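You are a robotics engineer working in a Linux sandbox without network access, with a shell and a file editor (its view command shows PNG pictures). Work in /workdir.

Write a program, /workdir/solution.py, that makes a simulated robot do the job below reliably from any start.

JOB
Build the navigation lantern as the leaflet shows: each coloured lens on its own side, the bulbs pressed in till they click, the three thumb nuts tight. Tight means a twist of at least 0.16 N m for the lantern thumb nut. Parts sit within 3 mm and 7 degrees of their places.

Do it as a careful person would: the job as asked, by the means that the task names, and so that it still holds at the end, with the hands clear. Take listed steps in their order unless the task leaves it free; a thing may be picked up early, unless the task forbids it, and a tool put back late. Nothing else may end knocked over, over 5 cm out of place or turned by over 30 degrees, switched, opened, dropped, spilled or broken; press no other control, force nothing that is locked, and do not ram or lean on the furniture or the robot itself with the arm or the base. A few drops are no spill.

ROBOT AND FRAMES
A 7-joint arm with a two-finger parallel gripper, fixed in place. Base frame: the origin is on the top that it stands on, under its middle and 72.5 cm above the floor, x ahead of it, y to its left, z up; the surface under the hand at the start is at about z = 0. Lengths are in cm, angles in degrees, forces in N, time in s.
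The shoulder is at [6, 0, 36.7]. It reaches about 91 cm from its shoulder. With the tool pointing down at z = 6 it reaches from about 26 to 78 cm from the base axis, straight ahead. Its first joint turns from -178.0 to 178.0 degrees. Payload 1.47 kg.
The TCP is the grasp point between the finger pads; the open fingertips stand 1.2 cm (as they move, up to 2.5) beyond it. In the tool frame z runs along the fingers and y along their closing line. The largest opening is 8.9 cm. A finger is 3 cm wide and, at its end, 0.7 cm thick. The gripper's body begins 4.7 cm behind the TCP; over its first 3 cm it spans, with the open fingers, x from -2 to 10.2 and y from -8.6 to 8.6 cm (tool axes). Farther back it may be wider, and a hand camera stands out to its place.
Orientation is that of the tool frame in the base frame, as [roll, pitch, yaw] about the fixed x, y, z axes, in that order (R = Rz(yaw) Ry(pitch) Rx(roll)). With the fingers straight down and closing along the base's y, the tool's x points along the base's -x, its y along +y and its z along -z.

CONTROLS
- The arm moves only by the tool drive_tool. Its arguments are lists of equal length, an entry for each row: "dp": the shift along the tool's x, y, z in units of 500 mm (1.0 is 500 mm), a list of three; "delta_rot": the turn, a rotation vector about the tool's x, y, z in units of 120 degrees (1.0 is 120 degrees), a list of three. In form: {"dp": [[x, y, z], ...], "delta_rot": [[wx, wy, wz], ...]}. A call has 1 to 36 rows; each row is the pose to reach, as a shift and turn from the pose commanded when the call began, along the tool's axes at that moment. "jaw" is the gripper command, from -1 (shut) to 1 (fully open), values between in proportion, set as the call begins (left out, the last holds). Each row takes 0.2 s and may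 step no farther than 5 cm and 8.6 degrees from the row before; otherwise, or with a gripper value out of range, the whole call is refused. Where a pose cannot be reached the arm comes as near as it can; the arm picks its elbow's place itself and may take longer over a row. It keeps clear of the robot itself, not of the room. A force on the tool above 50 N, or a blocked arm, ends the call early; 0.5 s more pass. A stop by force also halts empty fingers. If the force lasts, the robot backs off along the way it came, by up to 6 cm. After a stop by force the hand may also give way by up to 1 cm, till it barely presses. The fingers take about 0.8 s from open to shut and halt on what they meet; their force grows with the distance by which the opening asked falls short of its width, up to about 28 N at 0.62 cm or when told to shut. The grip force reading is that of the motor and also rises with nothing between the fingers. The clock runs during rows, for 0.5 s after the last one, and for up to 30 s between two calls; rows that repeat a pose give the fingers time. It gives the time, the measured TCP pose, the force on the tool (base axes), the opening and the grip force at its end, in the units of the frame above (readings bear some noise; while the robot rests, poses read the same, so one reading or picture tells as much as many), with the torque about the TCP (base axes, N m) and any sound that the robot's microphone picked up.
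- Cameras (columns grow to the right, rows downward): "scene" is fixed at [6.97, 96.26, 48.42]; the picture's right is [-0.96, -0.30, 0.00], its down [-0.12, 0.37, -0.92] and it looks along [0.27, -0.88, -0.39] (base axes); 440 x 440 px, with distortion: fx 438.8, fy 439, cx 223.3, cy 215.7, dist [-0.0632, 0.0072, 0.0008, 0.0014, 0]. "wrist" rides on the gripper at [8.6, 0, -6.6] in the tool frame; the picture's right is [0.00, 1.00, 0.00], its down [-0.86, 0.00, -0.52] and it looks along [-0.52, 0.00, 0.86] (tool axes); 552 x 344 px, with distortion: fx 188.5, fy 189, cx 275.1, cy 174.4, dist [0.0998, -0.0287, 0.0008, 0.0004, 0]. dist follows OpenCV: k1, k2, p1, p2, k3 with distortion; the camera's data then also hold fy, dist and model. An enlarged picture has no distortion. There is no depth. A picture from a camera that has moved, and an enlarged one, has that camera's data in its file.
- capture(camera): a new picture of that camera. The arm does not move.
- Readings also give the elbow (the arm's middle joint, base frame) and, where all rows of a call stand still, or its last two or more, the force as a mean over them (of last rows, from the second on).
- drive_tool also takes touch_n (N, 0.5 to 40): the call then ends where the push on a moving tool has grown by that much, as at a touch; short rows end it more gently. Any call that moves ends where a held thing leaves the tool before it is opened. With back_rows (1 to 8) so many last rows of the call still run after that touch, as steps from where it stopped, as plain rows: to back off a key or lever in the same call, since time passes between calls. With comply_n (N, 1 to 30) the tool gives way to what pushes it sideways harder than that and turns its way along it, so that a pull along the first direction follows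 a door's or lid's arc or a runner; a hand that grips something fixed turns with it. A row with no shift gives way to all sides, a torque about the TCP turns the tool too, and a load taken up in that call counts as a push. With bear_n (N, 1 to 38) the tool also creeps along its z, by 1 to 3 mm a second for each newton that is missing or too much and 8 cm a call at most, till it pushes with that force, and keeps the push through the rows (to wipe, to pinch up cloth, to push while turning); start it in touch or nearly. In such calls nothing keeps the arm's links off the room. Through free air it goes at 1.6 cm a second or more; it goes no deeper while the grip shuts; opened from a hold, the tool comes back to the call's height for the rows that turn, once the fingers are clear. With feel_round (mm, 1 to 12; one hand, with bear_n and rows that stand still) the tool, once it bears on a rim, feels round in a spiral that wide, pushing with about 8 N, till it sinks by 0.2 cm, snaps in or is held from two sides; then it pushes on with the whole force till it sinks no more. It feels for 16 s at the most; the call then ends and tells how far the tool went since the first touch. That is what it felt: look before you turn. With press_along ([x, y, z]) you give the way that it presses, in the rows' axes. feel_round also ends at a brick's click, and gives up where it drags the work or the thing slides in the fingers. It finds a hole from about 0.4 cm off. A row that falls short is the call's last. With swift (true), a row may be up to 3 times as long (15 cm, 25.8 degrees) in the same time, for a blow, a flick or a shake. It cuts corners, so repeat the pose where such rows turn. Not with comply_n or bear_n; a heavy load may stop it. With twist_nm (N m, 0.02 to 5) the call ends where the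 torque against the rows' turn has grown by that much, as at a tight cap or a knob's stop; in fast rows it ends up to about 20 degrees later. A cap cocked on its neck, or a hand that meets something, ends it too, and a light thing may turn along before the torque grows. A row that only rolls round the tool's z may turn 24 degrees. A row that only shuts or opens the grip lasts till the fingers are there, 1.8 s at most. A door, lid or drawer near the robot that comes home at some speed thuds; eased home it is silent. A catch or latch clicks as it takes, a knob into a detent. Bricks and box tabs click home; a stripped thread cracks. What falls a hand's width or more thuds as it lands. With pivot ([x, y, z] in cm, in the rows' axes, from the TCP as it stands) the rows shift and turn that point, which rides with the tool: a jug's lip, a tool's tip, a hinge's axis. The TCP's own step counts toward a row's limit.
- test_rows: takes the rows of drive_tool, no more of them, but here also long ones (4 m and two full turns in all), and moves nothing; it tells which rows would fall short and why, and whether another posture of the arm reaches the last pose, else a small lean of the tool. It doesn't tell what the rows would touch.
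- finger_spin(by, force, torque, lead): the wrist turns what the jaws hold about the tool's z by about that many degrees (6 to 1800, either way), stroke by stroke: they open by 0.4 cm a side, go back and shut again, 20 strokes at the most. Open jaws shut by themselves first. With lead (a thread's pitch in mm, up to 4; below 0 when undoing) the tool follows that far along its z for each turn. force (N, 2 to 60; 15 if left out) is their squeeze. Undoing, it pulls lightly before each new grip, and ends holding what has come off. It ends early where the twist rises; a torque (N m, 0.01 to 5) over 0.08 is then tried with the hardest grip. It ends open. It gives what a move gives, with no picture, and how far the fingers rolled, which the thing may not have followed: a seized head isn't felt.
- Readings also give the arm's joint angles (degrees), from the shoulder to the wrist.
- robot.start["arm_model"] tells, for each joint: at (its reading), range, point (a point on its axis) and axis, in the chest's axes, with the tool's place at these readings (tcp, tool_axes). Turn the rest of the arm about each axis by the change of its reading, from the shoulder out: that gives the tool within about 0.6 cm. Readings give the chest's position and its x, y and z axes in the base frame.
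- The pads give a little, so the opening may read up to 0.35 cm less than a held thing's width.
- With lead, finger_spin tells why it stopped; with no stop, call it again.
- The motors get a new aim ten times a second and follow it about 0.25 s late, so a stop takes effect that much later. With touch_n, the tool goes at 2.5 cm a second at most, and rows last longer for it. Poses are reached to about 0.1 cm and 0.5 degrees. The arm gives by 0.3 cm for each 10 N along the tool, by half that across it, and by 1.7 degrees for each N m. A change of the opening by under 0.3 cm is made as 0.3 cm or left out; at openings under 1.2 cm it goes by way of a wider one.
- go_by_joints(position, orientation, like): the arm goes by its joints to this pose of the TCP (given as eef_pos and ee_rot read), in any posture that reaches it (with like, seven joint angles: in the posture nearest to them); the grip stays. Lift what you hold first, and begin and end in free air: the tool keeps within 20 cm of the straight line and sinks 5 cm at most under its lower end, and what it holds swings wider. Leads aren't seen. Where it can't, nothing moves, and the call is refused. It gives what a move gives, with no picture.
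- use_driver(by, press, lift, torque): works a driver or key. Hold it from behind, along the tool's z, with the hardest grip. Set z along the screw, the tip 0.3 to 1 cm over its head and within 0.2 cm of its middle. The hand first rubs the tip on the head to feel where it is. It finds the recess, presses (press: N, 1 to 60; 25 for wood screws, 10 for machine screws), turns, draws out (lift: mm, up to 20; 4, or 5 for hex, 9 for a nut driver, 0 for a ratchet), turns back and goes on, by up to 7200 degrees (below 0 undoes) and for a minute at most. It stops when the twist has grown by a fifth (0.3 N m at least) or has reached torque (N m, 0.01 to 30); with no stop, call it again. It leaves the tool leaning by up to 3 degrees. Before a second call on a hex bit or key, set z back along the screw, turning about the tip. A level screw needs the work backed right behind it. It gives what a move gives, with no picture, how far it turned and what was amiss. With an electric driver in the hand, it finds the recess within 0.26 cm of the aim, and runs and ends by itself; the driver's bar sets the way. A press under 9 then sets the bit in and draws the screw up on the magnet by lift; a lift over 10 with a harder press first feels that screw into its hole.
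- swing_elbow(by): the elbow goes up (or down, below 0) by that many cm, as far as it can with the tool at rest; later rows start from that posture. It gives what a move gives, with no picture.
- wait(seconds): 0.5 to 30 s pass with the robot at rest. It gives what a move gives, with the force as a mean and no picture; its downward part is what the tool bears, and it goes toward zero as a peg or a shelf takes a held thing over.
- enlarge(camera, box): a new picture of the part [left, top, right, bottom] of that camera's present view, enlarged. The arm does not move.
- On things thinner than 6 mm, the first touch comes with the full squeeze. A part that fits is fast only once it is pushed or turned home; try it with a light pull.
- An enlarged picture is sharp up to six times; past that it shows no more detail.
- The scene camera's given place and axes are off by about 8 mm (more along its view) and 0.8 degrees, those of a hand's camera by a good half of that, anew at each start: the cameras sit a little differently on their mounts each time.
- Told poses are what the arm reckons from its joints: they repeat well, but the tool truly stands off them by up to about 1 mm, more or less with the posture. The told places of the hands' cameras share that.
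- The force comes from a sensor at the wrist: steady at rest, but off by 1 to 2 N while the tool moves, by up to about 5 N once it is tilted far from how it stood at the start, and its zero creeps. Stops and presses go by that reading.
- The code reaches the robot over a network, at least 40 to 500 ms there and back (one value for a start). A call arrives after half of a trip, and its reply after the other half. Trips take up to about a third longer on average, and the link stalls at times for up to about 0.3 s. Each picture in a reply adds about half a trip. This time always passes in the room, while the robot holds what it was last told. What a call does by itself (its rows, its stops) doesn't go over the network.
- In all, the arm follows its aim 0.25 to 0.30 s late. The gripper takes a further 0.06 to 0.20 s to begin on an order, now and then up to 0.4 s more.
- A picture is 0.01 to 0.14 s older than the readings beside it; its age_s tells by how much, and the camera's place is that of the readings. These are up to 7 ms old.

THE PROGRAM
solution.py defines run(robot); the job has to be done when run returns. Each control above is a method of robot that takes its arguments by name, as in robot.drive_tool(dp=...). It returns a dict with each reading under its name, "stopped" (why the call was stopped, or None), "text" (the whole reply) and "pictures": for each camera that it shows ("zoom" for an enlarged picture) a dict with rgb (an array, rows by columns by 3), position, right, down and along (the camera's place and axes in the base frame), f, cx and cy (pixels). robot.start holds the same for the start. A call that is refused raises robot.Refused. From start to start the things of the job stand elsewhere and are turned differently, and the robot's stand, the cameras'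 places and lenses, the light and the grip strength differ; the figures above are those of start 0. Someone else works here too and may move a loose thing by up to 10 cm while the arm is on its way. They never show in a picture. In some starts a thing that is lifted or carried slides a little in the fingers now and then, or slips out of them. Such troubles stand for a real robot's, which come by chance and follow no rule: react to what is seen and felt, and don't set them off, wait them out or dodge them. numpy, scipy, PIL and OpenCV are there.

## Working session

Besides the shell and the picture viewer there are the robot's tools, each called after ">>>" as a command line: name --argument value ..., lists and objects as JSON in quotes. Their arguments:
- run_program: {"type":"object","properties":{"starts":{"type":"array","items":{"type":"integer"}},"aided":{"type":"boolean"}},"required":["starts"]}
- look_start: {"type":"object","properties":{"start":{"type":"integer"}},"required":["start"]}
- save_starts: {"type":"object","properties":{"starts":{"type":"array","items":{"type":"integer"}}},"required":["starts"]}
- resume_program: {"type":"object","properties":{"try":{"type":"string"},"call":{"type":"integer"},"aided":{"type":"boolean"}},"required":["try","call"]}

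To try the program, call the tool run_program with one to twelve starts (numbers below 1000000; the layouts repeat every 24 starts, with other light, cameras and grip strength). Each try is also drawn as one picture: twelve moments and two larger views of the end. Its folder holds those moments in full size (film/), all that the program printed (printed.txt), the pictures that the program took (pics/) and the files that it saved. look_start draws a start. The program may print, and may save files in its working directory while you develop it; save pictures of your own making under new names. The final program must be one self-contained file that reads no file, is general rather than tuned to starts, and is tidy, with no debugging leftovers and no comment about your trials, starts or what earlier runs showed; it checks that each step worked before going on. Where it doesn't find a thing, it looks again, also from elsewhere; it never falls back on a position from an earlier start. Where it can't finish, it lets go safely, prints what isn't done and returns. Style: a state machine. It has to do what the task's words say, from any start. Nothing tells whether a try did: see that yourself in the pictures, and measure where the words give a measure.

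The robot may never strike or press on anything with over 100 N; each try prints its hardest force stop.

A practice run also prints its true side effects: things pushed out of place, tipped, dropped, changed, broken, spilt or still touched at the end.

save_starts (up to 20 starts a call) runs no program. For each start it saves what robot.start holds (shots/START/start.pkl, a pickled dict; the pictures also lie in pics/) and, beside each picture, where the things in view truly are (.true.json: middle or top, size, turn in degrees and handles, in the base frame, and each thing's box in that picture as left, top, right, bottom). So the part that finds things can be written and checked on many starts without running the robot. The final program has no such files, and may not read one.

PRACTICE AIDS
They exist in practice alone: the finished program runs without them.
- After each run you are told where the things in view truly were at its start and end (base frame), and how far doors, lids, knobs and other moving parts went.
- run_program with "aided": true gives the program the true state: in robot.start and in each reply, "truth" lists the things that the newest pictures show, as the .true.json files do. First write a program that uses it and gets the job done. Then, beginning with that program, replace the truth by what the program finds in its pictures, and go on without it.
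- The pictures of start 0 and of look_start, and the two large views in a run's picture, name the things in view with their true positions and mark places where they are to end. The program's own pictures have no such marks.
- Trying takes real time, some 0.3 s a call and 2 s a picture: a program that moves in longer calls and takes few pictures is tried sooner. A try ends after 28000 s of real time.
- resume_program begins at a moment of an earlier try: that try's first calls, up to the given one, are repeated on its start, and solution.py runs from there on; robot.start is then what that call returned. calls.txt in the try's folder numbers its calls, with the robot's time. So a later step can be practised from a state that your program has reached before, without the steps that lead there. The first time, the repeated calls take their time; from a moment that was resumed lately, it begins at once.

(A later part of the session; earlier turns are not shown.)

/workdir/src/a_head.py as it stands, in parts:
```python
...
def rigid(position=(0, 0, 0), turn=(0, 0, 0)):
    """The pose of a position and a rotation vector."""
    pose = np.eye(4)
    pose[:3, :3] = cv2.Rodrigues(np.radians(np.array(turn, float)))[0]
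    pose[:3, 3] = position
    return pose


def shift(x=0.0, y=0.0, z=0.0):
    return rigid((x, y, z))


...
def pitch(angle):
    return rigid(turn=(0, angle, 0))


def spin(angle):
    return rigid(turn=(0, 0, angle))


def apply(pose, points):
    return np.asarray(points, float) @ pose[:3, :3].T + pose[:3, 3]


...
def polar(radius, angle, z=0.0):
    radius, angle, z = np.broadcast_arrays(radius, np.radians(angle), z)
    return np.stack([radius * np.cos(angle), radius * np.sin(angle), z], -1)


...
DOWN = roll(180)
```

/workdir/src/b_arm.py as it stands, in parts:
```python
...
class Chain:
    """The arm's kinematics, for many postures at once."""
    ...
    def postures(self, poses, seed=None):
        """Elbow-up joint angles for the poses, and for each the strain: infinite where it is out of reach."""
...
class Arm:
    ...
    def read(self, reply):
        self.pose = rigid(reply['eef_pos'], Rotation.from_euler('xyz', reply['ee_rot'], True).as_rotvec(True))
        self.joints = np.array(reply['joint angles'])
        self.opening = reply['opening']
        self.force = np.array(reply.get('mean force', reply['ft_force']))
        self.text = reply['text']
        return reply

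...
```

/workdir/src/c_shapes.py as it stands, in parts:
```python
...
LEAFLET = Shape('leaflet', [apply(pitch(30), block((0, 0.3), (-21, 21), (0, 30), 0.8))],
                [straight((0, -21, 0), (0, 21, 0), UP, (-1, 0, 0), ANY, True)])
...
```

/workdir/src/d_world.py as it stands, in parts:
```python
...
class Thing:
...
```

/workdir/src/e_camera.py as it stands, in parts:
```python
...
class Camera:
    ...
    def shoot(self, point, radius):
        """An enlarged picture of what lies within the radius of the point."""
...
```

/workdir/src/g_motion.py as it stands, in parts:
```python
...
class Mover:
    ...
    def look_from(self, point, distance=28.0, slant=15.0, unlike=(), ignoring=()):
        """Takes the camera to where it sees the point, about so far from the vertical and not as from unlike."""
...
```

```bash
cd /workdir && cat src/c_shapes.py src/d_world.py
```

```text
# --------------------------------------------------------------------------------------------------------- shapes

# A tint weighs the logarithms of red, green and blue so that it is higher on a thing than beside it. Its steps
# depend neither on the exposure nor on the colour cast.
WHITE, DARK, RED, GREEN = (0, 0, 1), (-0.3, -0.4, -0.3), (0.6, -0.6, 0), (-0.6, 0.6, 0)
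BRASS, YELLOW, BLUE, SLATE, WOOD = (0.3, 0.4, -1), (0, 1, -1), (-1, 0, 1), (-1, -2, 2), (1, 0, -1)
ANY = (0, 0, 0)

BOARD_TOP, PLATE_TOP, FLOOR_TOP, SOCKET_TOP = 0.9, 1.2, 3.4, 4.6
DECK_SEAT, DECK_TOP, TOP_SEAT, NUT_SEAT, ROD_TOP = 7.9, 8.4, 12.9, 13.4, 15.0
ROD_RADIUS, SOCKET_RADIUS, SCREEN_RADIUS, THREAD_PITCH = 5.4, 2.8, 2.76, 0.1
RODS = (0.0, 112.5, -112.5)
PORT, STERN, STARBOARD = 56.25, 180.0, -56.25
HOLDERS = [(-11.0, y) for y in (-7.5, 0.5, 8.5)]
CUPS = [(-5.03, y) for y in (-8.5, -2.5, 3.5, 9.5)]


def spread(a, b, spacing):
    return np.linspace(a, b, max(2, math.ceil(abs(b - a) / spacing) + 1))


def block(xs, ys, zs, spacing=0.4):
    """Points on the faces of a box."""
    grid = np.stack(np.meshgrid(*[spread(*span, spacing) for span in (xs, ys, zs)], indexing='ij'), -1)
    outside = np.ones(grid.shape[:3], bool)
    outside[1:-1, 1:-1, 1:-1] = False
    return grid[outside]


def tube(inner, outer, low, high, half=180.0, at=(0, 0), spacing=0.4):
    """Points on the faces of a tube, or of its sector within half degrees of the x axis."""
    rings = [polar(r, spread(-half, half, math.degrees(spacing / max(r, 0.2))), z)
             for r in spread(inner, outer, spacing) for z in spread(low, high, spacing)
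             if r in (inner, outer) or z in (low, high)]
    return np.concatenate(rings) + [at[0], at[1], 0]


def edge(points, face, side, tint, marking):
    """Rows that describe an edge: point, the normals of the two faces that meet there, tint, and a flag.

    A marking shows whenever its first face is in view; any other edge shows only as part of the outline.
    """
    return np.hstack([points, *[np.broadcast_to(v, points.shape) for v in (face, side, tint)],
                      np.full((len(points), 1), float(marking))])


def around(radius, half=180.0):
    count = int(np.clip(radius * half / 8, 24, 60))
    return (np.arange(count) + 0.5) / count * 2 * half - half


def rim(radius, z, tint, face=1, side=1, marking=False, half=180.0, at=(0, 0)):
    """A round edge between a flat face (1 up, -1 down) and a curved one (1 outward, -1 inward)."""
    angles = around(radius, half)
    return edge(polar(radius, angles, z) + [at[0], at[1], 0], face * UP, side * polar(1, angles), tint, marking)


def flank(radius, heights, tint, half=180.0, at=(0, 0)):
    """The lines along a cylinder, two of which are its outline from any side."""
    angles = np.arange(-half + 5, half, 10)
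    return np.concatenate([edge(polar(radius, angles, z) + [at[0], at[1], 0], polar(1, angles - 5),
                                polar(1, angles + 5), tint, False) for z in heights])


def band(radius, z, side, tint):
    """The border of a stripe round a cylinder."""
    angles = around(radius)
    return edge(polar(radius, angles, z), polar(1, angles), side * UP, tint, True)


def straight(a, b, face, side, tint, marking=False, count=12):
    return edge(np.linspace(a, b, count + 2)[1:-1], face, side, tint, marking)


def rectangle(xs, ys, z, tint, face=1, marking=False, counts=(12, 12)):
    """The four edges of a level face."""
    return np.concatenate(
        [straight((xs[0], y, z), (xs[1], y, z), face * UP, (0, s, 0), tint, marking, counts[0])
         for y, s in zip(ys, (-1, 1))] +
        [straight((x, ys[0], z), (x, ys[1], z), face * UP, (s, 0, 0), tint, marking, counts[1])
         for x, s in zip(xs, (-1, 1))])


def ring_face(inner, outer, z, tint, face=1, half=180.0, at=(0, 0)):
    return np.concatenate([rim(outer, z, tint, face, 1, True, half, at), rim(inner, z, tint, face, -1, True, half, at)])


class Shape:
    """A kind of thing: points on its surface, and its edges. Its own z is up, and zero at its foot."""

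    def __init__(self, name, solids, edges, slab=None):
        self.name = name
        self.cloud = np.concatenate(solids)
        self.edges = np.concatenate(edges)
        self.slab = slab
        self.middle = (self.cloud.min(0) + self.cloud.max(0)) / 2
        self.radius = norm(self.cloud - self.middle, axis=1).max()


def sector_lens(name, half, tint):
    edges = []
    for z, face in ((4.5, 1), (0.0, -1)):
        edges.append(ring_face(5.2, 5.6, z, tint, face, half - 1))
        edges += [straight(polar(5.2, s * half, z), polar(5.6, s * half, z), face * UP, polar(1, s * (half + 90)),
                           tint, True, 4) for s in (-1, 1)]
    return Shape(name, [tube(5.2, 5.6, 0, 4.5, half)], edges)


def disc(name, tint, solids, edges):
    holes = [rim(0.36, 0.5, ANY, 1, -1, True, at=polar(ROD_RADIUS, angle)) for angle in RODS]
    return Shape(name, [tube(0, 6.6, 0, 0.5)] + solids, [rim(6.6, 0.5, tint), rim(6.6, 0, tint, -1)] + holes + edges)


def board(name, rails, solids, edges):
    border = block((-14, 14), (-13, 13), (BOARD_TOP, BOARD_TOP))
    return Shape(name, [border[(abs(border[:, :2]) > [13.9, 12.9]).any(1)]] + solids +
                 [block((x - 0.2, x + 0.2), (-0.2, 11.8), (1.2, 1.6)) for x in rails],
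                 [rectangle((-14, 14), (-13, 13), z, WOOD, face, counts=(24, 24))
                  for z, face in ((BOARD_TOP, 1), (0, -1))] + edges, slab=(14, 13, BOARD_TOP))


def lantern_base():
    sockets = [polar(SOCKET_RADIUS, angle) for angle in (PORT, STERN, STARBOARD)]
    rods = [polar(ROD_RADIUS, angle) for angle in RODS]
    border = block((-8.5, 8.5), (-8, 8), (PLATE_TOP, PLATE_TOP))
    solids = [border[(abs(border[:, :2]) > [8.4, 7.9]).any(1)], tube(0, 6.5, 3.0, FLOOR_TOP, spacing=0.5),
              tube(6.4, 6.5, 1.6, 3.0), tube(4.85, 5.95, 3.9, 4.0), tube(0, 0.8, 4.1, 4.2)]
    solids += [tube(0.8, 1.13, 3.8, SOCKET_TOP, at=at) for at in sockets]
    solids += [tube(0.3, 0.3, 4.0, ROD_TOP, at=at, spacing=0.3) for at in rods]
    solids += [apply(spin(angle), block((2.85, 4.25), (-0.5, 0.5), (4.2, 5.0))) for angle in RODS]
    edges = [ring_face(0.775, 1.125, SOCKET_TOP, WHITE, at=at) for at in sockets]
    edges += [rectangle((7.03, 8.35), (-4.55, 4.55), PLATE_TOP, (0.6, 0, 0), marking=True, counts=(4, 16)),
              rectangle((-8.5, 8.5), (-8, 8), PLATE_TOP - 0.05, BLUE, counts=(16, 16)),
              rectangle((-8.5, 8.5), (-8, 8), 0.05, BLUE, -1, counts=(16, 16))]
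    return Shape('lantern base', solids, edges, slab=(8.5, 8, PLATE_TOP))


BASE = lantern_base()
LENS_BOARD = board('lens board', (3.0, 9.0), [], [])
PARTS_BOARD = board(
    'parts board', (3.85, 9.85),
    [tube(0.81, 1.17, 1.3, 1.7, at=at) for at in CUPS] +
    [block((x + s * 0.3, x + s * 0.68), (y - 1.2, y + 1.2), (1.3, 2.2)) for x, y in HOLDERS for s in (-1, 1)],
    [ring_face(0.81, 1.17, 1.7, WHITE, at=at) for at in CUPS])
LEAFLET = Shape('leaflet', [apply(pitch(30), block((0, 0.3), (-21, 21), (0, 30), 0.8))],
                [straight((0, -21, 0), (0, 21, 0), UP, (-1, 0, 0), ANY, True)])
BULB = Shape(
    'bulb', [tube(0, 0.7, 0, 1.6), tube(0, 0.8, 1.6, 3.6)],
    [band(0.81, z + s * 0.15, s, YELLOW) for z in (2.05, 2.6, 3.15) for s in (-1, 1)] +
    [flank(0.81, (2.0, 2.1, 2.55, 2.65, 3.1, 3.2), ANY), flank(0.8, (1.75, 2.33, 2.88, 3.42), WHITE),
     flank(0.7, (0.25, 0.6, 0.95, 1.3), ANY), band(0.8, 1.6, -1, ANY), rim(0.78, 3.56, WHITE), rim(0.68, 0.02, ANY, -1)])
SCREEN = Shape(
    'light screen', [block((-1.85, 1.85), (-0.15, 0.15), (0, 4.3))],
    [rectangle((-1.85, 1.85), (-0.15, 0.15), 4.3, BLUE, marking=True, counts=(16, 4))] +
    [straight((1.85 * s, 0.15 * t, 1.5), (1.85 * s, 0.15 * t, 4.3), (s, 0, 0), (0, t, 0), ANY, count=8)
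     for s in (-1, 1) for t in (-1, 1)])
RED_LENS = sector_lens('red port lens', 47.25, RED)
GREEN_LENS = sector_lens('green starboard lens', 47.25, GREEN)
WHITE_LENS = sector_lens('white stern lens', 58.5, WHITE)
DECK = disc('middle deck', DARK, [tube(2.9, 3.15, 0.8, 0.9), tube(0.8, 1.13, 0.9, 1.9)],
            [ring_face(0.775, 1.125, 1.9, WHITE)])
ROUND_LENS = Shape('round anchor lens', [tube(2.38, 2.8, 0, 4.5)],
                   [ring_face(2.38, 2.8, 4.5, WHITE), ring_face(2.38, 2.8, 0, WHITE, -1), rim(2.8, 0, WHITE, -1),
                    flank(2.8, spread(0.9, 3.6, 0.3), WHITE)])
TOP = disc('lantern top', SLATE, [tube(0, 1.2, 0.9, 2.5)], [rim(1.17, 2.47, ANY), flank(1.2, (1.0, 1.5, 2.0), ANY)])
NUT = Shape('thumb nut', [tube(0.33, 1.2, 0, 1.5)],
            [rim(1.16, 1.5, BRASS), rim(1.16, 0, BRASS, -1), flank(1.19, spread(0.2, 1.3, 0.2), BRASS),
             rim(0.33, 1.5, ANY, 1, -1, True), rim(0.33, 0, ANY, -1, -1, True)])


# ---------------------------------------------------------------------------------------------------------- world

class Thing:
    def __init__(self, shape, pose):
        self.shape, self.pose = shape, pose

    @property
    def middle(self):
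        return apply(self.pose, self.shape.middle)

    @property
    def cloud(self):
        return apply(self.pose, self.shape.cloud)

    @property
    def tilt(self):
        return angle_between(self.pose[:3, 2], UP)


STAND = np.concatenate([block((9, 13.2), (-12.7, 12.7), (6, 10), 0.6), block((-8, 9), (-12.7, 12.7), (6, 10), 1.0),
                        tube(6.5, 6.5, 10, 40, at=(6, 0), spacing=1.2)])


class Obstacles:
    """The things, and the robot's stand, as something to keep clear of and to look past."""

    def __init__(self, things):
        self.slabs = [(inv(thing.pose), thing.shape.slab) for thing in things if thing.shape.slab]
        self.cloud = np.concatenate([STAND] + [thing.cloud for thing in things])
        self.tree = cKDTree(self.cloud)

    def floor(self, points):
        """The height of the table, board or plate under the points."""
        height = np.zeros(points.shape[:-1])
        for to_slab, (length, width, top) in self.slabs:
            height[(abs(apply(to_slab, points)[..., :2]) < [length, width]).all(-1)] = top
        return height

    def distance(self, points, limit=5.0):
        """How far each point is from everything, up to the limit."""
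        return np.minimum(np.minimum(self.tree.query(points, distance_upper_bound=limit)[0], limit),
                          points[..., 2] - self.floor(points))

    def hand_room(self, pose, narrow, wide, limit=3.0):
        """The hand's clearance beyond its margins, up to the limit."""
        low, high, margin = hand_boxes(narrow, wide)
        corners = apply(pose, np.where(CORNERS, high[:, None], low[:, None]))
        room = ((corners[..., 2] - self.floor(corners)).min(1) - margin).min()
        if room < 0:
            return room
        points = apply(inv(pose), self.cloud)
        points = points[((points > low.min(0) - limit) & (points < high.max(0) + limit)).all(1)]
        if len(points):
            outside = np.maximum(low[:, None] - points, points - high[:, None])
            room = min(room, (norm(np.maximum(outside, 0), axis=2).min(1) - margin).min())
        return min(room, limit)

    def link_room(self, chain, joints):
        """The clearance of the forearm and the wrist."""
        points = chain.forward(np.atleast_2d(joints))[1]
        elbow, wrist = points[:, 3], points[:, 5]
        return self.distance(np.concatenate([wrist + k * (elbow - wrist) for k in (0, 0.15, 0.3, 0.5)]), 10).min() - 6

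    def hides(self, points, eye):
        """Which of the points cannot be seen from the eye."""
        rays = points[:, None] + unit(eye - points)[:, None] * np.arange(0.7, 18, 0.4)[:, None]
        return np.isfinite(self.tree.query(rays, distance_upper_bound=0.32)[0]).any(1)


CORNERS = np.array(list(itertools.product((False, True), repeat=3)))
```

```bash
cd /workdir && cat src/e_camera.py src/g_motion.py dev/collect.py
```

```text
# --------------------------------------------------------------------------------------------------------- camera

class Camera:
    """The wrist camera: its told place on the tool, and the correction to that which calibration finds."""

    def __init__(self, robot, arm):
        self.robot, self.arm = robot, arm
        first = robot.start['pictures']['wrist']
        self.f, self.centre = first['f'], np.array([first['cx'], first['cy']])
        self.size = np.array(first['rgb'].shape[1::-1])
        self.mount = inv(arm.pose) @ told_pose(first)
        self.correction = np.eye(4)

    def shoot(self, point, radius):
        """An enlarged picture of what lies within the radius of the point."""
        x, y, depth = apply(inv(self.arm.pose @ self.mount @ self.correction), point)
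        depth = max(depth, 3.0)
        middle = np.clip(self.centre + self.f * np.array([x, y]) / depth, 40, self.size - 40)
        half = max(self.f * radius / depth * (1 + (x * x + y * y) / depth ** 2), 40)
        box = np.concatenate([np.maximum(middle - half, 0), np.minimum(middle + half, self.size)])
        shot = self.robot.enlarge(camera='wrist', box=[int(v) for v in box])['pictures']['zoom']
        return Picture(shot, self, self.arm.pose, self.arm.opening)


def told_pose(shot):
    return rigid(shot['position'], turn_of(np.column_stack([shot['right'], shot['down'], shot['along']])))


class Picture:
    """An enlarged picture, as the logarithm of its colours."""

    def __init__(self, shot, camera, tool, opening):
        self.log = np.log(shot['rgb'].astype(np.float32) + 12)
        self.f, self.centre = shot['f'], np.array([shot['cx'], shot['cy']])
        self.size = np.array(self.log.shape[1::-1])
        self.told, self.camera, self.tool, self.opening = told_pose(shot), camera, tool, opening

    @property
    def pose(self):
        return self.told @ self.camera.correction

    @property
    def eye(self):
        return self.pose[:3, 3]

    def project(self, points, pose=None):
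        """The pixels and depths of the points."""
        seen = apply(inv(self.pose if pose is None else pose), points)
        depth = np.maximum(seen[..., 2], 1.0)
        return self.centre + self.f * seen[..., :2] / depth[..., None], depth

    def sample(self, pixels):
        return cv2.remap(self.log, pixels.astype(np.float32), None, cv2.INTER_LINEAR, borderMode=cv2.BORDER_REPLICATE)

    def shows(self, points, border=4):
        """Which of the points are in the picture and not behind a finger."""
        pixels, depth = self.project(points)
        inside = ((pixels > border) & (pixels < self.size - border)).all(-1) & (depth > 1)
        low, high, _ = hand_boxes(self.opening + 0.15, self.opening + 0.3)
        eye = apply(inv(self.tool), self.eye)
        rays = apply(inv(self.tool), points)[..., None, :] - eye + 1e-9
        a, b = (low[:12] - eye) / rays, (high[:12] - eye) / rays
        enter, leave = np.minimum(a, b).max(-1), np.maximum(a, b).min(-1)
        return inside & ~((enter < leave) & (enter < 1) & (leave > 0)).any(-1)


# --------------------------------------------------------------------------------------------------------- motion

Held = namedtuple('Held', 'thing pose')


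class Mover:
    """Moves the hand through free air, clear of the known things."""

    def __init__(self, arm, camera, things):
        self.arm, self.chain, self.camera, self.things = arm, arm.chain, camera, things
        self.held = None

    def obstacles(self, *left_out):
        left_out += (self.held.thing,) if self.held else ()
        return Obstacles([thing for thing in self.things if thing not in left_out])

    def room(self, obstacles, pose, joints):
        """The clearance of the arm, the hand and what it holds."""
        room = min(obstacles.hand_room(pose, self.arm.opening, self.arm.opening),
                   obstacles.link_room(self.chain, joints))
        if self.held and room > 0:
            room = min(room, obstacles.distance(apply(pose @ self.held.pose, self.held.thing.shape.cloud[::3])).min())
        return room

    def raised(self, pose, height, seed=None):
        """The nearest pose in easy reach that is at least so high, and its joints."""
        outward = unit((pose[:3, 3] - 20 * pose[:3, 2] - self.chain.shoulder) * [1, 1, 0])
        rise = max(0.0, height - pose[2, 3]) * UP
        poses = [rigid(rise + k * outward) @ pose for k in (0, 1.5, 3, 5, 8, 12, -2, -5, -10)]
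        joints, strain = self.chain.postures(poses, seed)
        best = np.argmin(strain + 0.25 * np.arange(len(poses)))
        return (poses[best], joints[best]) if np.isfinite(strain[best]) else (None, None)

    def sweep(self, a, b):
        """Poses and joints along the straight way between two postures."""
        ends = self.chain.forward(np.linspace(a, b, 13))[0]
        steps = np.array([gap(*pair) for pair in zip(ends, ends[1:])]).max(0) * 12
        joints = np.linspace(a, b, math.ceil(max(steps[0] / 4.4, steps[1] / 7.2)) + 2)[1:]
        return list(self.chain.forward(joints)[0]), joints

    def travel(self, goal, joints=None):
        """Goes to a pose in free air, by the lowest way that is clear."""
        obstacles = self.obstacles()
        joints = self.chain.postures(goal)[0][0] if joints is None else joints
        seed = self.chain.postures(self.arm.aim)[0][0]
        seed[6] += 360 * round((self.arm.joints[6] - seed[6]) / 360)
        needed = min(1.5, self.room(obstacles, self.arm.aim, seed) - 0.1, self.room(obstacles, goal, joints) - 0.1)
        for height in (0, 22, 26, 31, 37, 44):
            stops = [seed, self.raised(self.arm.aim, height, seed)[1], self.raised(goal, height, joints)[1], joints]
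            if height == 0:
                stops = [seed, joints]
            if any(stop is None for stop in stops):
                continue
            legs = [self.sweep(a, b) for a, b in zip(stops, stops[1:]) if abs(a - b).max() > 0.5]
            if all(self.room(obstacles, *at) > needed for leg in legs for at in zip(*leg)):
                break
        else:
            raise Setback('no clear way for the arm')
        path = [pose for poses, _ in legs for pose in poses][:-1] + [goal]
        arrived = self.arm.drive(path)
        if not arrived and 'out of reach' not in self.arm.text:
            raise Setback('the arm was stopped on its way')
        if not (self.arm.settle(goal, joints) or arrived):
            raise Setback('the arm could not follow its way')

    def look_from(self, point, distance=28.0, slant=15.0, unlike=(), ignoring=()):
        """Takes the camera to where it sees the point, about so far from the vertical and not as from unlike."""
        options = []
        for heading, lean, reach in itertools.product(range(0, 360, 15), (-25, -10, 0, 10, 20, 35, 50), (1, 1.25)):
            turn = spin(heading) @ DOWN @ pitch(lean)
            toward = apply(turn, (math.sin(math.radians(20)), 0, -math.cos(math.radians(20))))
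            if all(angle_between(toward, eye - point) > 30 for eye in unlike):
                eye = point + reach * distance * toward
                options.append((rigid(eye - apply(turn, self.camera.mount[:3, 3])) @ turn,
                                abs(angle_between(toward, UP) - slant) / 25 + 3 * (reach - 1), eye))
        joints, strain = self.chain.postures([pose for pose, _, _ in options])
        cost = strain + [c for _, c, _ in options] + abs(joints - self.arm.joints).max(1) / 100
        obstacles, screens = self.obstacles(), self.obstacles(*ignoring)
        spots = point + 0.8 * np.vstack([np.eye(3), -np.eye(3)[:2]])
        best = None
        for i in np.argsort(cost)[:120]:
            if not np.isfinite(cost[i]) or (best and best[0] < cost[i]):
                break
            if self.room(obstacles, options[i][0], joints[i]) > 2:
                total = cost[i] + 4 * screens.hides(spots, options[i][2]).mean()
                best = min(best, (total, i)) if best else (total, i)
        if best is None:
            raise Setback('no place to look from')
        self.travel(options[best[1]][0], joints[best[1]])

import pickle, time
NAMES={'lantern base':BASE,'lens board':LENS_BOARD,'bulb board':PARTS_BOARD,'lantern bulb':BULB,'light screen':SCREEN,'red port lens':RED_LENS,'green starboard lens':GREEN_LENS,'white stern lens':WHITE_LENS,'middle deck':DECK,'round anchor lens':ROUND_LENS,'lantern top':TOP,'lantern thumb nut':NUT,'leaflet':LEAFLET}
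def run(robot):
    t0=time.time()
    arm=Arm(robot); cam=Camera(robot,arm); things=[]; mv=Mover(arm,cam,things); data=[]; truth=[]
    def note(r):
        for t in r.get('truth',[]):
            old=[o for o in truth if o['name']==t['name'] and norm(np.subtract(o['centre'],t['centre']))<1.2]
            if old: old[0].update(t)
            else: truth.append(dict(t))
    orig=robot.enlarge
    class R:
        def enlarge(s,**k):
            r=orig(**k); note(r); data.append(dict(tag=tag,shot=r['pictures']['zoom'],tool=arm.pose,opening=arm.opening)); return r
    cam.robot=R(); note(robot.start)
    arm.drive([rigid((0,0,42-arm.pose[2,3]))@arm.pose])
    for az in (0,-55,55):
        g=rigid(np.array([6,0,0])+polar(30,az,47))@spin(az)@DOWN@pitch(28)
        q=arm.chain.postures(g)[0][0]; assert arm.settle(g,q)
        tag='high'; cam.shoot(apply(g@cam.mount,(0,0,40)),100)
    find=lambda n:[t for t in truth if t['name']==n]
    b=find('lantern base')[0]; B=np.array(b['centre'][:2]+[0]); things.append(Thing(BASE,rigid(B)@spin(b['yaw']-90)))
    for t in find('leaflet'): things.append(Thing(LEAFLET,rigid(t['centre'][:2]+[0])@spin(t['yaw']+90)@shift(-8)))
    print('leaflet',find('leaflet'))
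    eyes=[]
    for slant,d in ((0,34),(25,27),(25,27),(25,27),(10,27)):
        try: mv.look_from(B+[0,0,4],d,slant,eyes,things[:1])
        except Setback as e: print(e); continue
        tag='base'; eyes.append(cam.shoot(B+[0,0,3],11.5).eye); tag='rings'; cam.shoot(B+[0,0,4.6],5)
    for n in ('bulb board','lens board'):
        for t in find(n)[:1]:
            c=np.array(t['centre']); eyes=[]
            for slant in (0,25):
                mv.look_from(c,38,slant,eyes); tag=n; eyes.append(cam.shoot(c,24).eye)
                tag=n+' tile'
                for dx,dy in itertools.product((-11,11),repeat=2): cam.shoot(c+[dx,dy,1],13)
    parts=[t for t in truth if t['name'] in NAMES and NAMES[t['name']].radius<8]
    for t in sorted(parts,key=lambda t:t['centre'][1]):
        if t['name']=='light screen' and t is not find('light screen')[0]: continue
        c=np.array(t['centre']); eyes=[]
        for slant in (15,30):
            try: mv.look_from(c,27,slant,eyes)
            except Setback as e: print(t['name'],e); continue
            tag=(t['name'],t['centre']); eyes.append(cam.shoot(c,NAMES[t['name']].radius+2).eye)
    for d in data: d['shot']['rgb']=cv2.imencode('.png',d['shot']['rgb'])[1]
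    pickle.dump((data,truth,cam.mount),open('data.pkl','wb'))
    print(len(data),'pictures',len(truth),'things',round(time.time()-t0),'s')
```

```bash
cd /workdir && ls shots shots/0 shots/0/pics runs; cat shots/0/pics/*scene*.true.json | python3 -c "
import json,sys
d=json.load(sys.stdin)
print(type(d))
for t in (d if isinstance(d,list) else d.get('things',d)): print(t)
" | cut -c1-260; cat tl.py
```

```text
runs:
002_start1
004_start0
005_start0
006_start0
007_start0
008_start0
009_start0
010_start20
011_start20
012_start0
013_start0
013_start2
013_start9
014_start0
015_start0
016_start0
017_start0
018_start17

shots:
0
1
10
11
12
13
14
15
16
17
18
19
2
20
21
22
23
3
4
5
6
7
8
9

shots/0:
pics
start.pkl

shots/0/pics:
000_scene.json
000_scene.png
000_scene.true.json
000_wrist.json
000_wrist.png
000_wrist.true.json
<class 'dict'>
{'name': 'lantern base', 'centre': [32.4, 7.0, 7.5], 'size': [16.0, 17.0, 15.0], 'yaw': 88.0, 'tilt': 0, 'foot_top_z': [0.0, 15.0], 'box': [194, 193, 278, 280]}
{'name': 'red port lens', 'centre': [20.5, 23.0, 3.2], 'size': [8.2, 2.1, 4.5], 'yaw': -90.0, 'tilt': 0, 'foot_top_z': [0.9, 5.4], 'box': [266, 270, 282, 311]}
{'name': 'light screen', 'centre': [20.5, -10.5, 3.1], 'size': [3.7, 0.3, 4.3], 'yaw': -90.0, 'tilt': 0, 'foot_top_z': [0.9, 5.2], 'box': [296, 215, 299, 235]}
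{'name': 'white stern lens', 'centre': [26.6, 25.5, 3.2], 'size': [9.6, 2.9, 4.5], 'yaw': 85.0, 'tilt': 0, 'foot_top_z': [0.9, 5.4], 'box': [222, 269, 247, 313]}
{'name': 'light screen', 'centre': [20.5, -18.5, 3.1], 'size': [3.7, 0.3, 4.3], 'yaw': -90.0, 'tilt': 0, 'foot_top_z': [0.9, 5.2], 'box': [300, 205, 304, 223]}
{'name': 'green starboard lens', 'centre': [20.5, 36.5, 3.2], 'size': [8.2, 2.1, 4.5], 'yaw': -90.0, 'tilt': 0, 'foot_top_z': [0.9, 5.4], 'box': [249, 306, 267, 357]}
{'name': 'light screen', 'centre': [20.5, -26.5, 3.1], 'size': [3.7, 0.3, 4.3], 'yaw': -90.0, 'tilt': 0, 'foot_top_z': [0.9, 5.2], 'box': [305, 195, 308, 213]}
{'name': 'middle deck', 'centre': [39.3, -15.4, 2.6], 'size': [13.2, 13.0, 1.9], 'yaw': -90.0, 'tilt': 0, 'foot_top_z': [1.6, 3.5], 'box': [211, 206, 257, 225]}
{'name': 'round anchor lens', 'centre': [40.0, 21.6, 3.2], 'size': [5.6, 5.6, 4.5], 'yaw': 105.0, 'tilt': 0, 'foot_top_z': [0.9, 5.4], 'box': [167, 256, 195, 288]}
{'name': 'lantern top', 'centre': [37.6, 43.0, 2.6], 'size': [13.2, 13.0, 2.5], 'yaw': 38.0, 'tilt': 12, 'foot_top_z': [-0.5, 5.8], 'box': [107, 312, 186, 376]}
{'name': 'lantern bulb', 'centre': [31.8, -4.1, 0.8], 'size': [1.6, 1.6, 3.6], 'yaw': 63.0, 'tilt': 90, 'foot_top_z': [-0.3, 1.9]}
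{'name': 'lantern bulb', 'centre': [28.8, -17.2, 1.7], 'size': [1.6, 1.6, 3.6], 'yaw': -39.0, 'tilt': 90, 'foot_top_z': [0.9, 2.5], 'box': [265, 214, 278, 220]}
{'name': 'lantern bulb', 'centre': [26.5, -21.5, 2.7], 'size': [1.6, 1.6, 3.6], 'yaw': -90.0, 'tilt': 0, 'foot_top_z': [0.9, 4.5], 'box': [280, 202, 286, 213]}
{'name': 'lantern bulb', 'centre': [31.5, -35.5, 0.8], 'size': [1.6, 1.6, 3.6], 'yaw': 12.0, 'tilt': 90, 'foot_top_z': [0.0, 1.6], 'box': [269, 195, 281, 200]}
{'name': 'lantern thumb nut', 'centre': [38.0, -24.9, 1.7], 'size': [2.4, 2.4, 1.5], 'yaw': 97.0, 'tilt': 0, 'foot_top_z': [0.9, 2.4], 'box': [243, 201, 250, 207]}
{'name': 'lantern thumb nut', 'centre': [33.3, -31.0, 1.7], 'size': [2.4, 2.4, 1.5], 'yaw': -25.0, 'tilt': 0, 'foot_top_z': [0.9, 2.4], 'box': [262, 196, 271, 202]}
import json,sys,pickle
for s in sys.argv[1:]:
    d=json.load(open(f'shots/{s}/pics/000_scene.true.json'))
    d2=json.load(open(f'shots/{s}/pics/000_wrist.true.json'))
    st=pickle.load(open(f'shots/{s}/start.pkl','rb'))
    print('== start',s,st['eef_pos'],st['ee_rot'],st['pictures']['scene']['position'], len(d['things']),len(d2['things']))
    for t in d['things']:
        print('  ',t['name'].ljust(22),t['centre'],t['size'],t['yaw'],t['tilt'],t['foot_top_z'],{k:v for k,v in t.items() if k not in('name','centre','size','yaw','tilt','foot_top_z','box')} or '')
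```

View /workdir/start0/pics/000_scene.png

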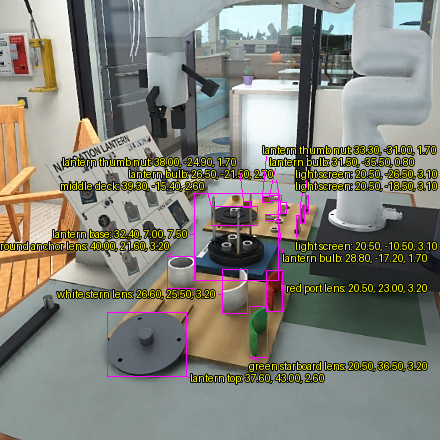

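```bash
cd /workdir && grep -rh "board\|leaflet" runs/018_start17/* shots/*/pics/*.true.json 2>/dev/null | head -c 1500; echo; python3 - <<'E'
import json,glob,collections
c=collections.Counter()
for f in glob.glob('shots/*/pics/*.true.json'):
    d=json.load(open(f))
    for t in d['things']: c[t['name']]+=1
print(c); print(d.keys())
E
ls runs/018_start17 runs/018_start17/pics | head -40
```

```text
{'stopped': None, 'every row is in reach': '', 'truth': [{'name': 'lantern base', 'centre': [29.5, 45.5, 7.5], 'size': [16.0, 17.0, 15.0], 'yaw': -90.0, 'tilt': 0, 'foot_top_z': [0.0, 15.0]}, {'name': 'red port lens', 'centre': [19.8, 62.2, 3.2], 'size': [8.2, 2.1, 4.5], 'yaw': -86.0, 'tilt': 0, 'foot_top_z': [0.9, 5.4]}, {'name': 'light screen', 'centre': [20.5, 29.5, 3.1], 'size': [3.7, 0.3, 4.3], 'yaw': -90.0, 'tilt': 0, 'foot_top_z': [0.9, 5.2]}, {'name': 'white stern lens', 'centre': [34.6, 63.8, 3.2], 'size': [9.6, 2.9, 4.5], 'yaw': 179.0, 'tilt': 0, 'foot_top_z': [0.9, 5.4]}, {'name': 'light screen', 'centre': [20.5, 21.5, 3.1], 'size': [3.7, 0.3, 4.3], 'yaw': -90.0, 'tilt': 0, 'foot_top_z': [0.9, 5.2]}, {'name': 'green starboard lens', 'centre': [18.9, 75.7, 3.2], 'size': [8.2, 2.1, 4.5], 'yaw': -86.0, 'tilt': 0, 'foot_top_z': [0.9, 5.4]}, {'name': 'light screen', 'centre': [20.5, 13.5, 3.1], 'size': [3.7, 0.3, 4.3], 'yaw': -90.0, 'tilt': 0, 'foot_top_z': [0.9, 5.2]}, {'name': 'middle deck', 'centre': [38.3, 26.8, 2.6], 'size': [13.2, 13.0, 1.9], 'yaw': -90.0, 'tilt': 0, 'foot_top_z': [1.6, 3.5]}, {'name': 'round anchor lens', 'centre': [43.4, 56.1, 2.8], 'size': [5.6, 5.6, 4.5], 'yaw': -106.0, 'tilt': 13, 'foot_top_z': [-0.2, 5.8]}, {'name': 'lantern top', 'centre': [30.7, 78.4, 2.7], 'size': [13.2, 13.0, 2.5], 'yaw': 164.0, 'tilt': 5, 'foot_top_z': [0.8, 4.6]}, {'name':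 'lantern bulb', 'centre': [26.5, 30.5, 2.7], 'size': [1.6, 1.6, 3.6], 'yaw': -90.0, 'tilt': 0, 'f
Counter({'lantern bulb': 192, 'light screen': 144, 'lantern thumb nut': 98, 'lantern base': 48, 'white stern lens': 48, 'middle deck': 48, 'round anchor lens': 48, 'lantern top': 48, 'red port lens': 46, 'green starboard lens': 46, 'lens board': 2})
dict_keys(['time_s', 'things'])
runs/018_start17:
calls.txt
film
film.png
pics
printed.txt
solution.py

runs/018_start17/pics:
000_scene.json
000_scene.png
000_wrist.json
000_wrist.png
```

```bash
cd /workdir && python3 - <<'E'
import json,glob,collections,pickle
import numpy as np
for s in range(24):
    T=[]
    for cam in ('scene','wrist'):
        for t in json.load(open(f'shots/{s}/pics/000_{cam}.true.json'))['things']:
            if not any(o['name']==t['name'] and o['centre']==t['centre'] for o in T): T.append(t)
    g=lambda n:[t for t in T if t['name']==n]
    f=lambda t:'(%g,%g|%d%s)'%(round(t['centre'][0]),round(t['centre'][1]),t['yaw'],'/%d'%t['tilt'] if t['tilt'] else '')
    st=pickle.load(open(f'shots/{s}/start.pkl','rb'))
    print(s,'hand',np.round(st['eef_pos']).astype(int),'B',*map(f,g('lantern base')),'S',*map(f,g('light screen')),'D',*map(f,g('middle deck')),'R',*map(f,g('red port lens')),'G',*map(f,g('green starboard lens')),'W',*map(f,g('white stern lens')),'O',*map(f,g('round anchor lens')),'T',*map(f,g('lantern top')),'LB',*map(f,g('lens board')))
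    print('     b',*map(f,g('lantern bulb')),'n',*map(f,g('lantern thumb nut')))
E
```

```text
0 hand [46 11 31] B (32,7|88) S (20,-10|-90) (20,-18|-90) (20,-26|-90) D (39,-15|-90) R (20,23|-90) G (20,36|-90) W (27,26|85) O (40,22|105) T (38,43|38/12) LB
     b (32,-4|63/90) (29,-17|-39/90) (26,-22|-90) (32,-36|12/90) n (38,-25|97) (33,-31|-25)
1 hand [  3 -38  30] B (39,-24|97) S (20,-40|-90) (20,-48|-90) (20,-56|-90) D (36,-42|0) R (19,-7|-89) G (19,7|-89) W (23,3|-94) O (40,-9|43) T (38,11|67) LB
     b (47,-39|28/70) (37,-51|49/90) (43,-65|-84/90) (31,-67|-1/90) n (39,-55|-154) (40,-61|166)
2 hand [42 33 34] B (31,7|-88) S (20,-10|-90) (20,-18|-90) (20,-26|-90) D (37,-15|-179) R G W (29,32|50) O (41,22|-152) T (46,41|32/8) LB (32,31|-96)
     b (38,-25|160/90) (45,-26|23/90) (26,-22|-90) (32,-30|148/90) n (32,-24|-90) (41,-31|103) (40,-5|-122/32)
3 hand [ 34 -18  26] B (31,5|-11) S (20,-10|-90) (20,-18|-90) (20,-26|-90) D (38,-13|-90) R (20,23|-90) G (20,36|-90) W (30,31|81) O (39,24|-141) T (43,43|-114/10) LB
     b (41,-25|-24/90) (35,-33|-125/72) (26,-22|-90) (32,-35|19/90) n (32,-24|-90) (40,-30|13)
4 hand [ 45 -11  30] B (36,6|89) S (20,-10|-90) (20,-18|-90) (20,-26|-90) D (38,-13|-90) R (20,23|-92) G (20,37|-92) W (26,24|-92) O (41,24|73) T (36,40|-78) LB
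     b (26,-10|-90) (24,-6|0/90) (35,-28|143/90) (26,-28|-90) n (35,-24|7) (36,-34|177/90)
5 hand [ 41 -34  25] B (31,-29|-93) S (20,-46|-90) (20,-54|-90) (20,-62|-90) D (37,-47|-14) R (20,-12|-90) G (20,2|-90) W (27,-12|-90) O (43,-16|-22) T (33,8|-118/11) LB
     b (33,-64|142/90) (26,-38|-91/90) (39,-58|140/90) (32,-69|16/90) n (35,-58|29) (37,-66|109)
6 hand [  2 -43  34] B (36,-31|177) S (20,-20|180) (12,-20|180) (4,-20|180) D (17,-38|180) R (53,-20|-176) G (66,-19|-176) W (52,-32|162) O (56,-44|-102) T (74,-30|96/11) LB
     b (23,-24|-168/90) (-2,-43|-57/90) (8,-26|180) (-6,-26|0/90) n (6,-36|-58) (6,-46|-10/48)
7 hand [ 26 -28  27] B (32,-24|171) S (20,-40|-90) (20,-48|-90) (20,-56|-90) D (38,-43|-90) R (20,-6|-80) G (18,7|-80) W (33,-5|74) O (45,-4|-154) T (32,12|139) LB
     b (33,-63|-23/106) (26,-46|-90) (35,-55|-59/90) (29,-56|-104/90) n (41,-54|103) (39,-59|176)
8 hand [46  8 31] B (46,4|-135) S (28,-1|-135) (23,-6|-135) (17,-12|-135) D (38,-20|39) R (54,25|-138) G (64,34|-138) W (58,20|-138) O (65,6|-13) T (75,25|-24) LB
     b (45,-9|100/109) (33,-34|-1/90) (34,-7|-22/90) (15,-24|-67/90) n (34,-31|35/51) (26,-30|-134/50)
9 hand [38 26 27] B (39,15|-5) S (20,0|-90) (20,-8|-90) (20,-16|-90) D (38,-3|-90) R (22,32|-85) G (20,46|-85) W (28,34|-85) O (42,37|158) T (34,51|142) LB
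     b (29,-1|-57/90) (33,-19|19/90) (39,-20|-30/90) (26,-18|-90) n (35,-14|95) (44,-13|45)
10 hand [ -2 -43  35] B (29,-33|-90) S (20,-50|-90) (20,-58|-90) (20,-66|-90) D (38,-53|-90) R (20,-17|-90) G (20,-4|-90) W (26,-12|83) O (34,-18|-79) T (44,-1|14/8) LB
     b (33,-70|69/90) (36,-67|-65/90) (26,-62|-90) (30,-76|-113/90) n (32,-64|-90) (24,-46|38)
11 hand [ 42 -27  30] B (29,-35|-92) S (20,-50|-90) (20,-58|-90) (20,-66|-90) D (38,-53|-90) R (20,-16|-90) G (21,-2|-90) W (36,-16|106) O (44,-23|120/13) T (36,3|-30/14) LB
     b (56,-65|0/90) (26,-56|-90) (26,-62|-90) (29,-69|-154/90) n (32,-64|-90) (37,-65|99)
12 hand [  3 -37  35] B (30,-24|-90) S (20,-40|-90) (20,-48|-90) (20,-56|-90) D (38,-43|-90) R (20,-7|-90) G (20,6|-90) W (27,-6|-90) O (38,-11|146) T (42,14|-55/11) LB
     b (26,-40|-90) (26,-46|-90) (37,-60|34/90) (30,-53|-59/90) n (34,-54|-30) (46,-63|3/47)
13 hand [46  7 34] B (30,-14|-90) S (20,-30|-90) (20,-38|-90) (20,-46|-90) D (38,-33|-90) R (20,3|-91) G (20,17|-91) W (29,13|52) O (41,-1|-16) T (45,21|-55/8) LB
     b (24,-24|50/90) (26,-36|-90) (30,-31|-4/90) (32,-51|10/90) n (38,-45|89) (40,-51|39)
14 hand [ 12 -40  35] B (30,-24|-90) S (20,-40|-90) (20,-48|-90) (20,-56|-90) D (38,-43|-90) R (20,-8|-87) G (20,6|-87) W (25,8|-101) O (38,-10|142) T (38,7|63) LB
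     b (26,-40|-90) (34,-63|-98/90) (32,-68|-118/90) (29,-63|-56/109) n (41,-61|78) (46,-58|81/20)
15 hand [ 24 -35  32] B (35,-5|88) S (20,-20|-90) (20,-28|-90) (20,-36|-90) D (38,-23|-90) R (19,15|-94) G (20,28|-94) W (25,15|-94) O (40,9|-178) T (35,30|-108) LB
     b (26,-17|-27/90) (26,-26|-90) (50,-36|132/90) (30,-39|34/90) n (36,-32|-162) (39,-41|-28)
16 hand [  6 -40  28] B (30,-14|-90) S (20,-30|-90) (20,-38|-90) (20,-46|-90) D (38,-33|-90) R (19,6|-93) G (18,17|-89) W (32,2|-165) O (42,-1|113) T (37,16|-6) LB
     b (26,-30|-90) (29,-25|54/112) (33,-52|6/90) (31,-48|-26/90) n (36,-44|-133) (38,-51|-95)
17 hand [-2 38 30] B (30,46|-90) S (20,30|-90) (20,22|-90) (20,14|-90) D (38,27|-90) R (20,62|-86) G (19,76|-86) W (35,64|179) O (43,56|-106/13) T (31,78|164/5) LB
     b (26,30|-90) (40,11|-166/90) (45,11|94/90) (31,4|121/90) n (35,16|-177) (43,17|55)
18 hand [  9 -37  27] B (30,-33|-88) S (20,-50|-90) (20,-58|-90) (20,-66|-90) D (38,-53|-90) R (20,-17|-90) G (20,-4|-90) W (27,-16|-90) O (45,-23|30/13) T (44,-2|157/8) LB
     b (25,-46|90/59) (26,-56|-90) (36,-66|43/90) (31,-69|68/90) n (29,-50|-2) (43,-70|-80)
19 hand [ 44 -14  30] B (36,-29|-174) S (20,-20|180) (12,-20|180) (4,-20|180) D (17,-38|180) R (54,-21|177) G (68,-22|177) W (64,-27|161) O (52,-39|-177) T (73,-42|-33/13) LB
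     b (20,-26|180) (26,-22|13/90) (3,-54|104/90) (-5,-30|-19/90) n (6,-32|180) (6,-45|45)
20 hand [  8 -45  26] B (25,-28|-94) S (16,-46|-90) (16,-54|-90) (16,-62|-90) D (31,-47|83) R (16,-12|-90) G (16,2|-90) W (33,-7|-164) O (22,-12|-31) T (32,6|178) LB
     b (22,-44|-90) (46,-57|50/90) (33,-57|-2/90) (24,-72|3/90) n (36,-64|-175) (31,-62|-3)
21 hand [ 28 -25  32] B (32,-15|-87) S (20,-30|-90) (20,-38|-90) (20,-46|-90) D (38,-33|-90) R (19,7|-97) G (20,20|-97) W (26,22|-75) O (32,6|-18) T (46,17|-18/8) LB
     b (24,-27|-2/90) (29,-37|57/90) (26,-42|-90) (30,-46|-15/90) n (44,-49|47) (35,-47|-70)
22 hand [ 20 -42  27] B (29,-29|-92) S (20,-46|-90) (20,-54|-90) (20,-62|-90) D (38,-48|-90) R (20,-12|-90) G (20,2|-90) W (26,-13|70) O (42,-12|165) T (42,3|-49/8) LB
     b (26,-44|-90) (43,-59|-85/90) (26,-56|-90) (30,-67|172/90) n (34,-60|148) (38,-60|-13)
23 hand [45 -9 31] B (30,-35|-94) S (20,-50|-90) (20,-58|-90) (20,-66|-90) D (38,-53|-90) R (19,-14|-96) G (20,0|-96) W (25,-14|-96) O (43,-22|-170/14) T (44,4|28/10) LB
     b (26,-50|-90) (30,-49|-97/90) (26,-62|-90) (31,-74|-57/73) n (34,-66|-114) (40,-67|-135)
```

```bash
cd /workdir && python3 - <<'E'
s=open('dev/collect.py').read()
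s=s.replace("polar(30,az,47))@spin(az)@DOWN@pitch(28)","polar(38,az,45))@spin(az)@DOWN@pitch(20)")
old=s[s.index("    for t in find('leaflet')"):s.index("    eyes=[]\n    for slant,d")]
new="""    sc=find('light screen'); P=rigid(list(np.mean([t['centre'][:2] for t in sc],0))+[0])@spin(sc[0]['yaw']+90)@shift(11,-0.5)
    things.append(Thing(LEAFLET,P@shift(19.5,26)))
    print(len(sc),'screens',P[:2,3].round(1))
"""
s=s.replace(old,new)
old=s[s.index("    for n in ('bulb board'"):s.index("    parts=[t for")]
new="""    for n,c in (('parts board',P[:3,3]),('lens board',apply(P,(0,52,0)))):
        eyes=[]
        for slant in (0,25):
            try: mv.look_from(c,38,slant,eyes)
            except Setback as e: print(n,e); continue
            tag=n; eyes.append(cam.shoot(c,24).eye)
            tag=n+' tile'
            for dx,dy in itertools.product((-11,11),repeat=2): cam.shoot(c+[dx,dy,1],13)
"""
s=s.replace(old,new)
s=s.replace("""        for slant in (15,30):
            try: mv.look_from(c,27,slant,eyes)""","""        for slant in (15,30):
            try: mv.look_from(c,27,slant,eyes)""")
open('dev/collect.py','w').write(s)
E
cat src/a_head.py src/b_arm.py src/c_shapes.py src/d_world.py src/e_camera.py src/g_motion.py dev/collect.py > solution.py
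python3 - <<'E'
import sys,pickle
sys.path.insert(0,'/workdir')
from solution import *
st=pickle.load(open('/workdir/shots/0/start.pkl','rb'))
ch=Chain(st)
for az in (0,-55,55):
    g=rigid(np.array([6,0,0])+polar(38,az,45))@spin(az)@DOWN@pitch(20)
    print(ch.postures(g))
E
```

```text
(array([[-3.91479484e-02, -3.52344830e+01,  0.00000000e+00,
         1.34822725e+02,  9.02257445e-03,  6.04200600e+01,
        -3.79006056e-02]]), array([9.47515141e-05]))
(array([[-5.49780967e+01, -3.52270618e+01,  0.00000000e+00,
         1.34817970e+02, -1.49883539e-02,  6.04173926e+01,
         3.13229373e-02]]), array([7.83073432e-05]))
(array([[ 5.49311928e+01, -3.52948909e+01,  0.00000000e+00,
         1.34861373e+02,  2.06802367e-02,  6.04418214e+01,
        -7.15171193e-02]]), array([0.00017879]))
```

>>> run_program --starts '[0]' --aided true

```text
start 0: the program ran to its end; ended at 143 s after 134 calls; force stops 0; side effects: none; picture: runs/019_start0/film.png
truly, at the start (base frame, cm): lantern base middle [32.4, 7.0, 7.5], turned 88.0 degrees; red port lens middle [20.5, 23.0, 3.2], turned -90.0 degrees; light screen middle [20.5, -10.5, 3.1], turned -90.0 degrees; white stern lens middle [26.6, 25.5, 3.2], turned 85.0 degrees; light screen middle [20.5, -18.5, 3.1], turned -90.0 degrees; green starboard lens middle [20.5, 36.5, 3.2], turned -90.0 degrees; light screen middle [20.5, -26.5, 3.1], turned -90.0 degrees; middle deck middle [39.3, -15.4, 2.6], turned -90.0 degrees; round anchor lens middle [40.0, 21.6, 3.2], turned 105.0 degrees; lantern top middle [37.6, 43.0, 2.6], turned 38.0 degrees; lantern bulb middle [31.8, -4.1, 0.8], turned 63.0 degrees; lantern bulb middle [28.8, -17.2, 1.7], turned -39.0 degrees; lantern bulb middle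 [26.5, -21.5, 2.7], turned -90.0 degrees; lantern bulb middle [31.5, -35.5, 0.8], turned 12.0 degrees; lantern thumb nut middle [38.0, -24.9, 1.7], turned 97.0 degrees; lantern thumb nut middle [33.3, -31.0, 1.7], turned -25.0 degrees
truly, at the end (base frame, cm): lantern base middle [32.4, 7.0, 7.5], turned 88.0 degrees; red port lens middle [20.5, 23.0, 3.2], turned -90.0 degrees; light screen middle [20.5, -10.5, 3.1], turned -90.0 degrees; white stern lens middle [26.6, 25.5, 3.2], turned 85.0 degrees; light screen middle [20.5, -18.5, 3.1], turned -90.0 degrees; green starboard lens middle [20.5, 36.5, 3.2], turned -90.0 degrees; light screen middle [20.5, -26.5, 3.1], turned -90.0 degrees; middle deck middle [39.3, -15.4, 2.6], turned -90.0 degrees; round anchor lens middle [40.0, 21.6, 3.2], turned 105.0 degrees; lantern top middle [37.6, 43.0, 2.6], turned 38.0 degrees; lantern bulb middle [28.8, -17.2, 1.7], turned -39.0 degrees; lantern bulb middle [26.5, -21.5, 2.7], turned -90.0 degrees; lantern bulb middle [31.5, -35.5, 0.8], turned 12.0 degrees; lantern thumb nut middle [38.0, -24.9, 1.7], turned 97.0 degrees; lantern thumb nut middle [33.3, -31.0, 1.7], turned -25.0 degrees; lantern thumb nut middle [42.7, -29.1, 1.7], turned 151.0 degrees
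3 screens [ 31.5 -19. ]
59 pictures 16 things 125 s
```

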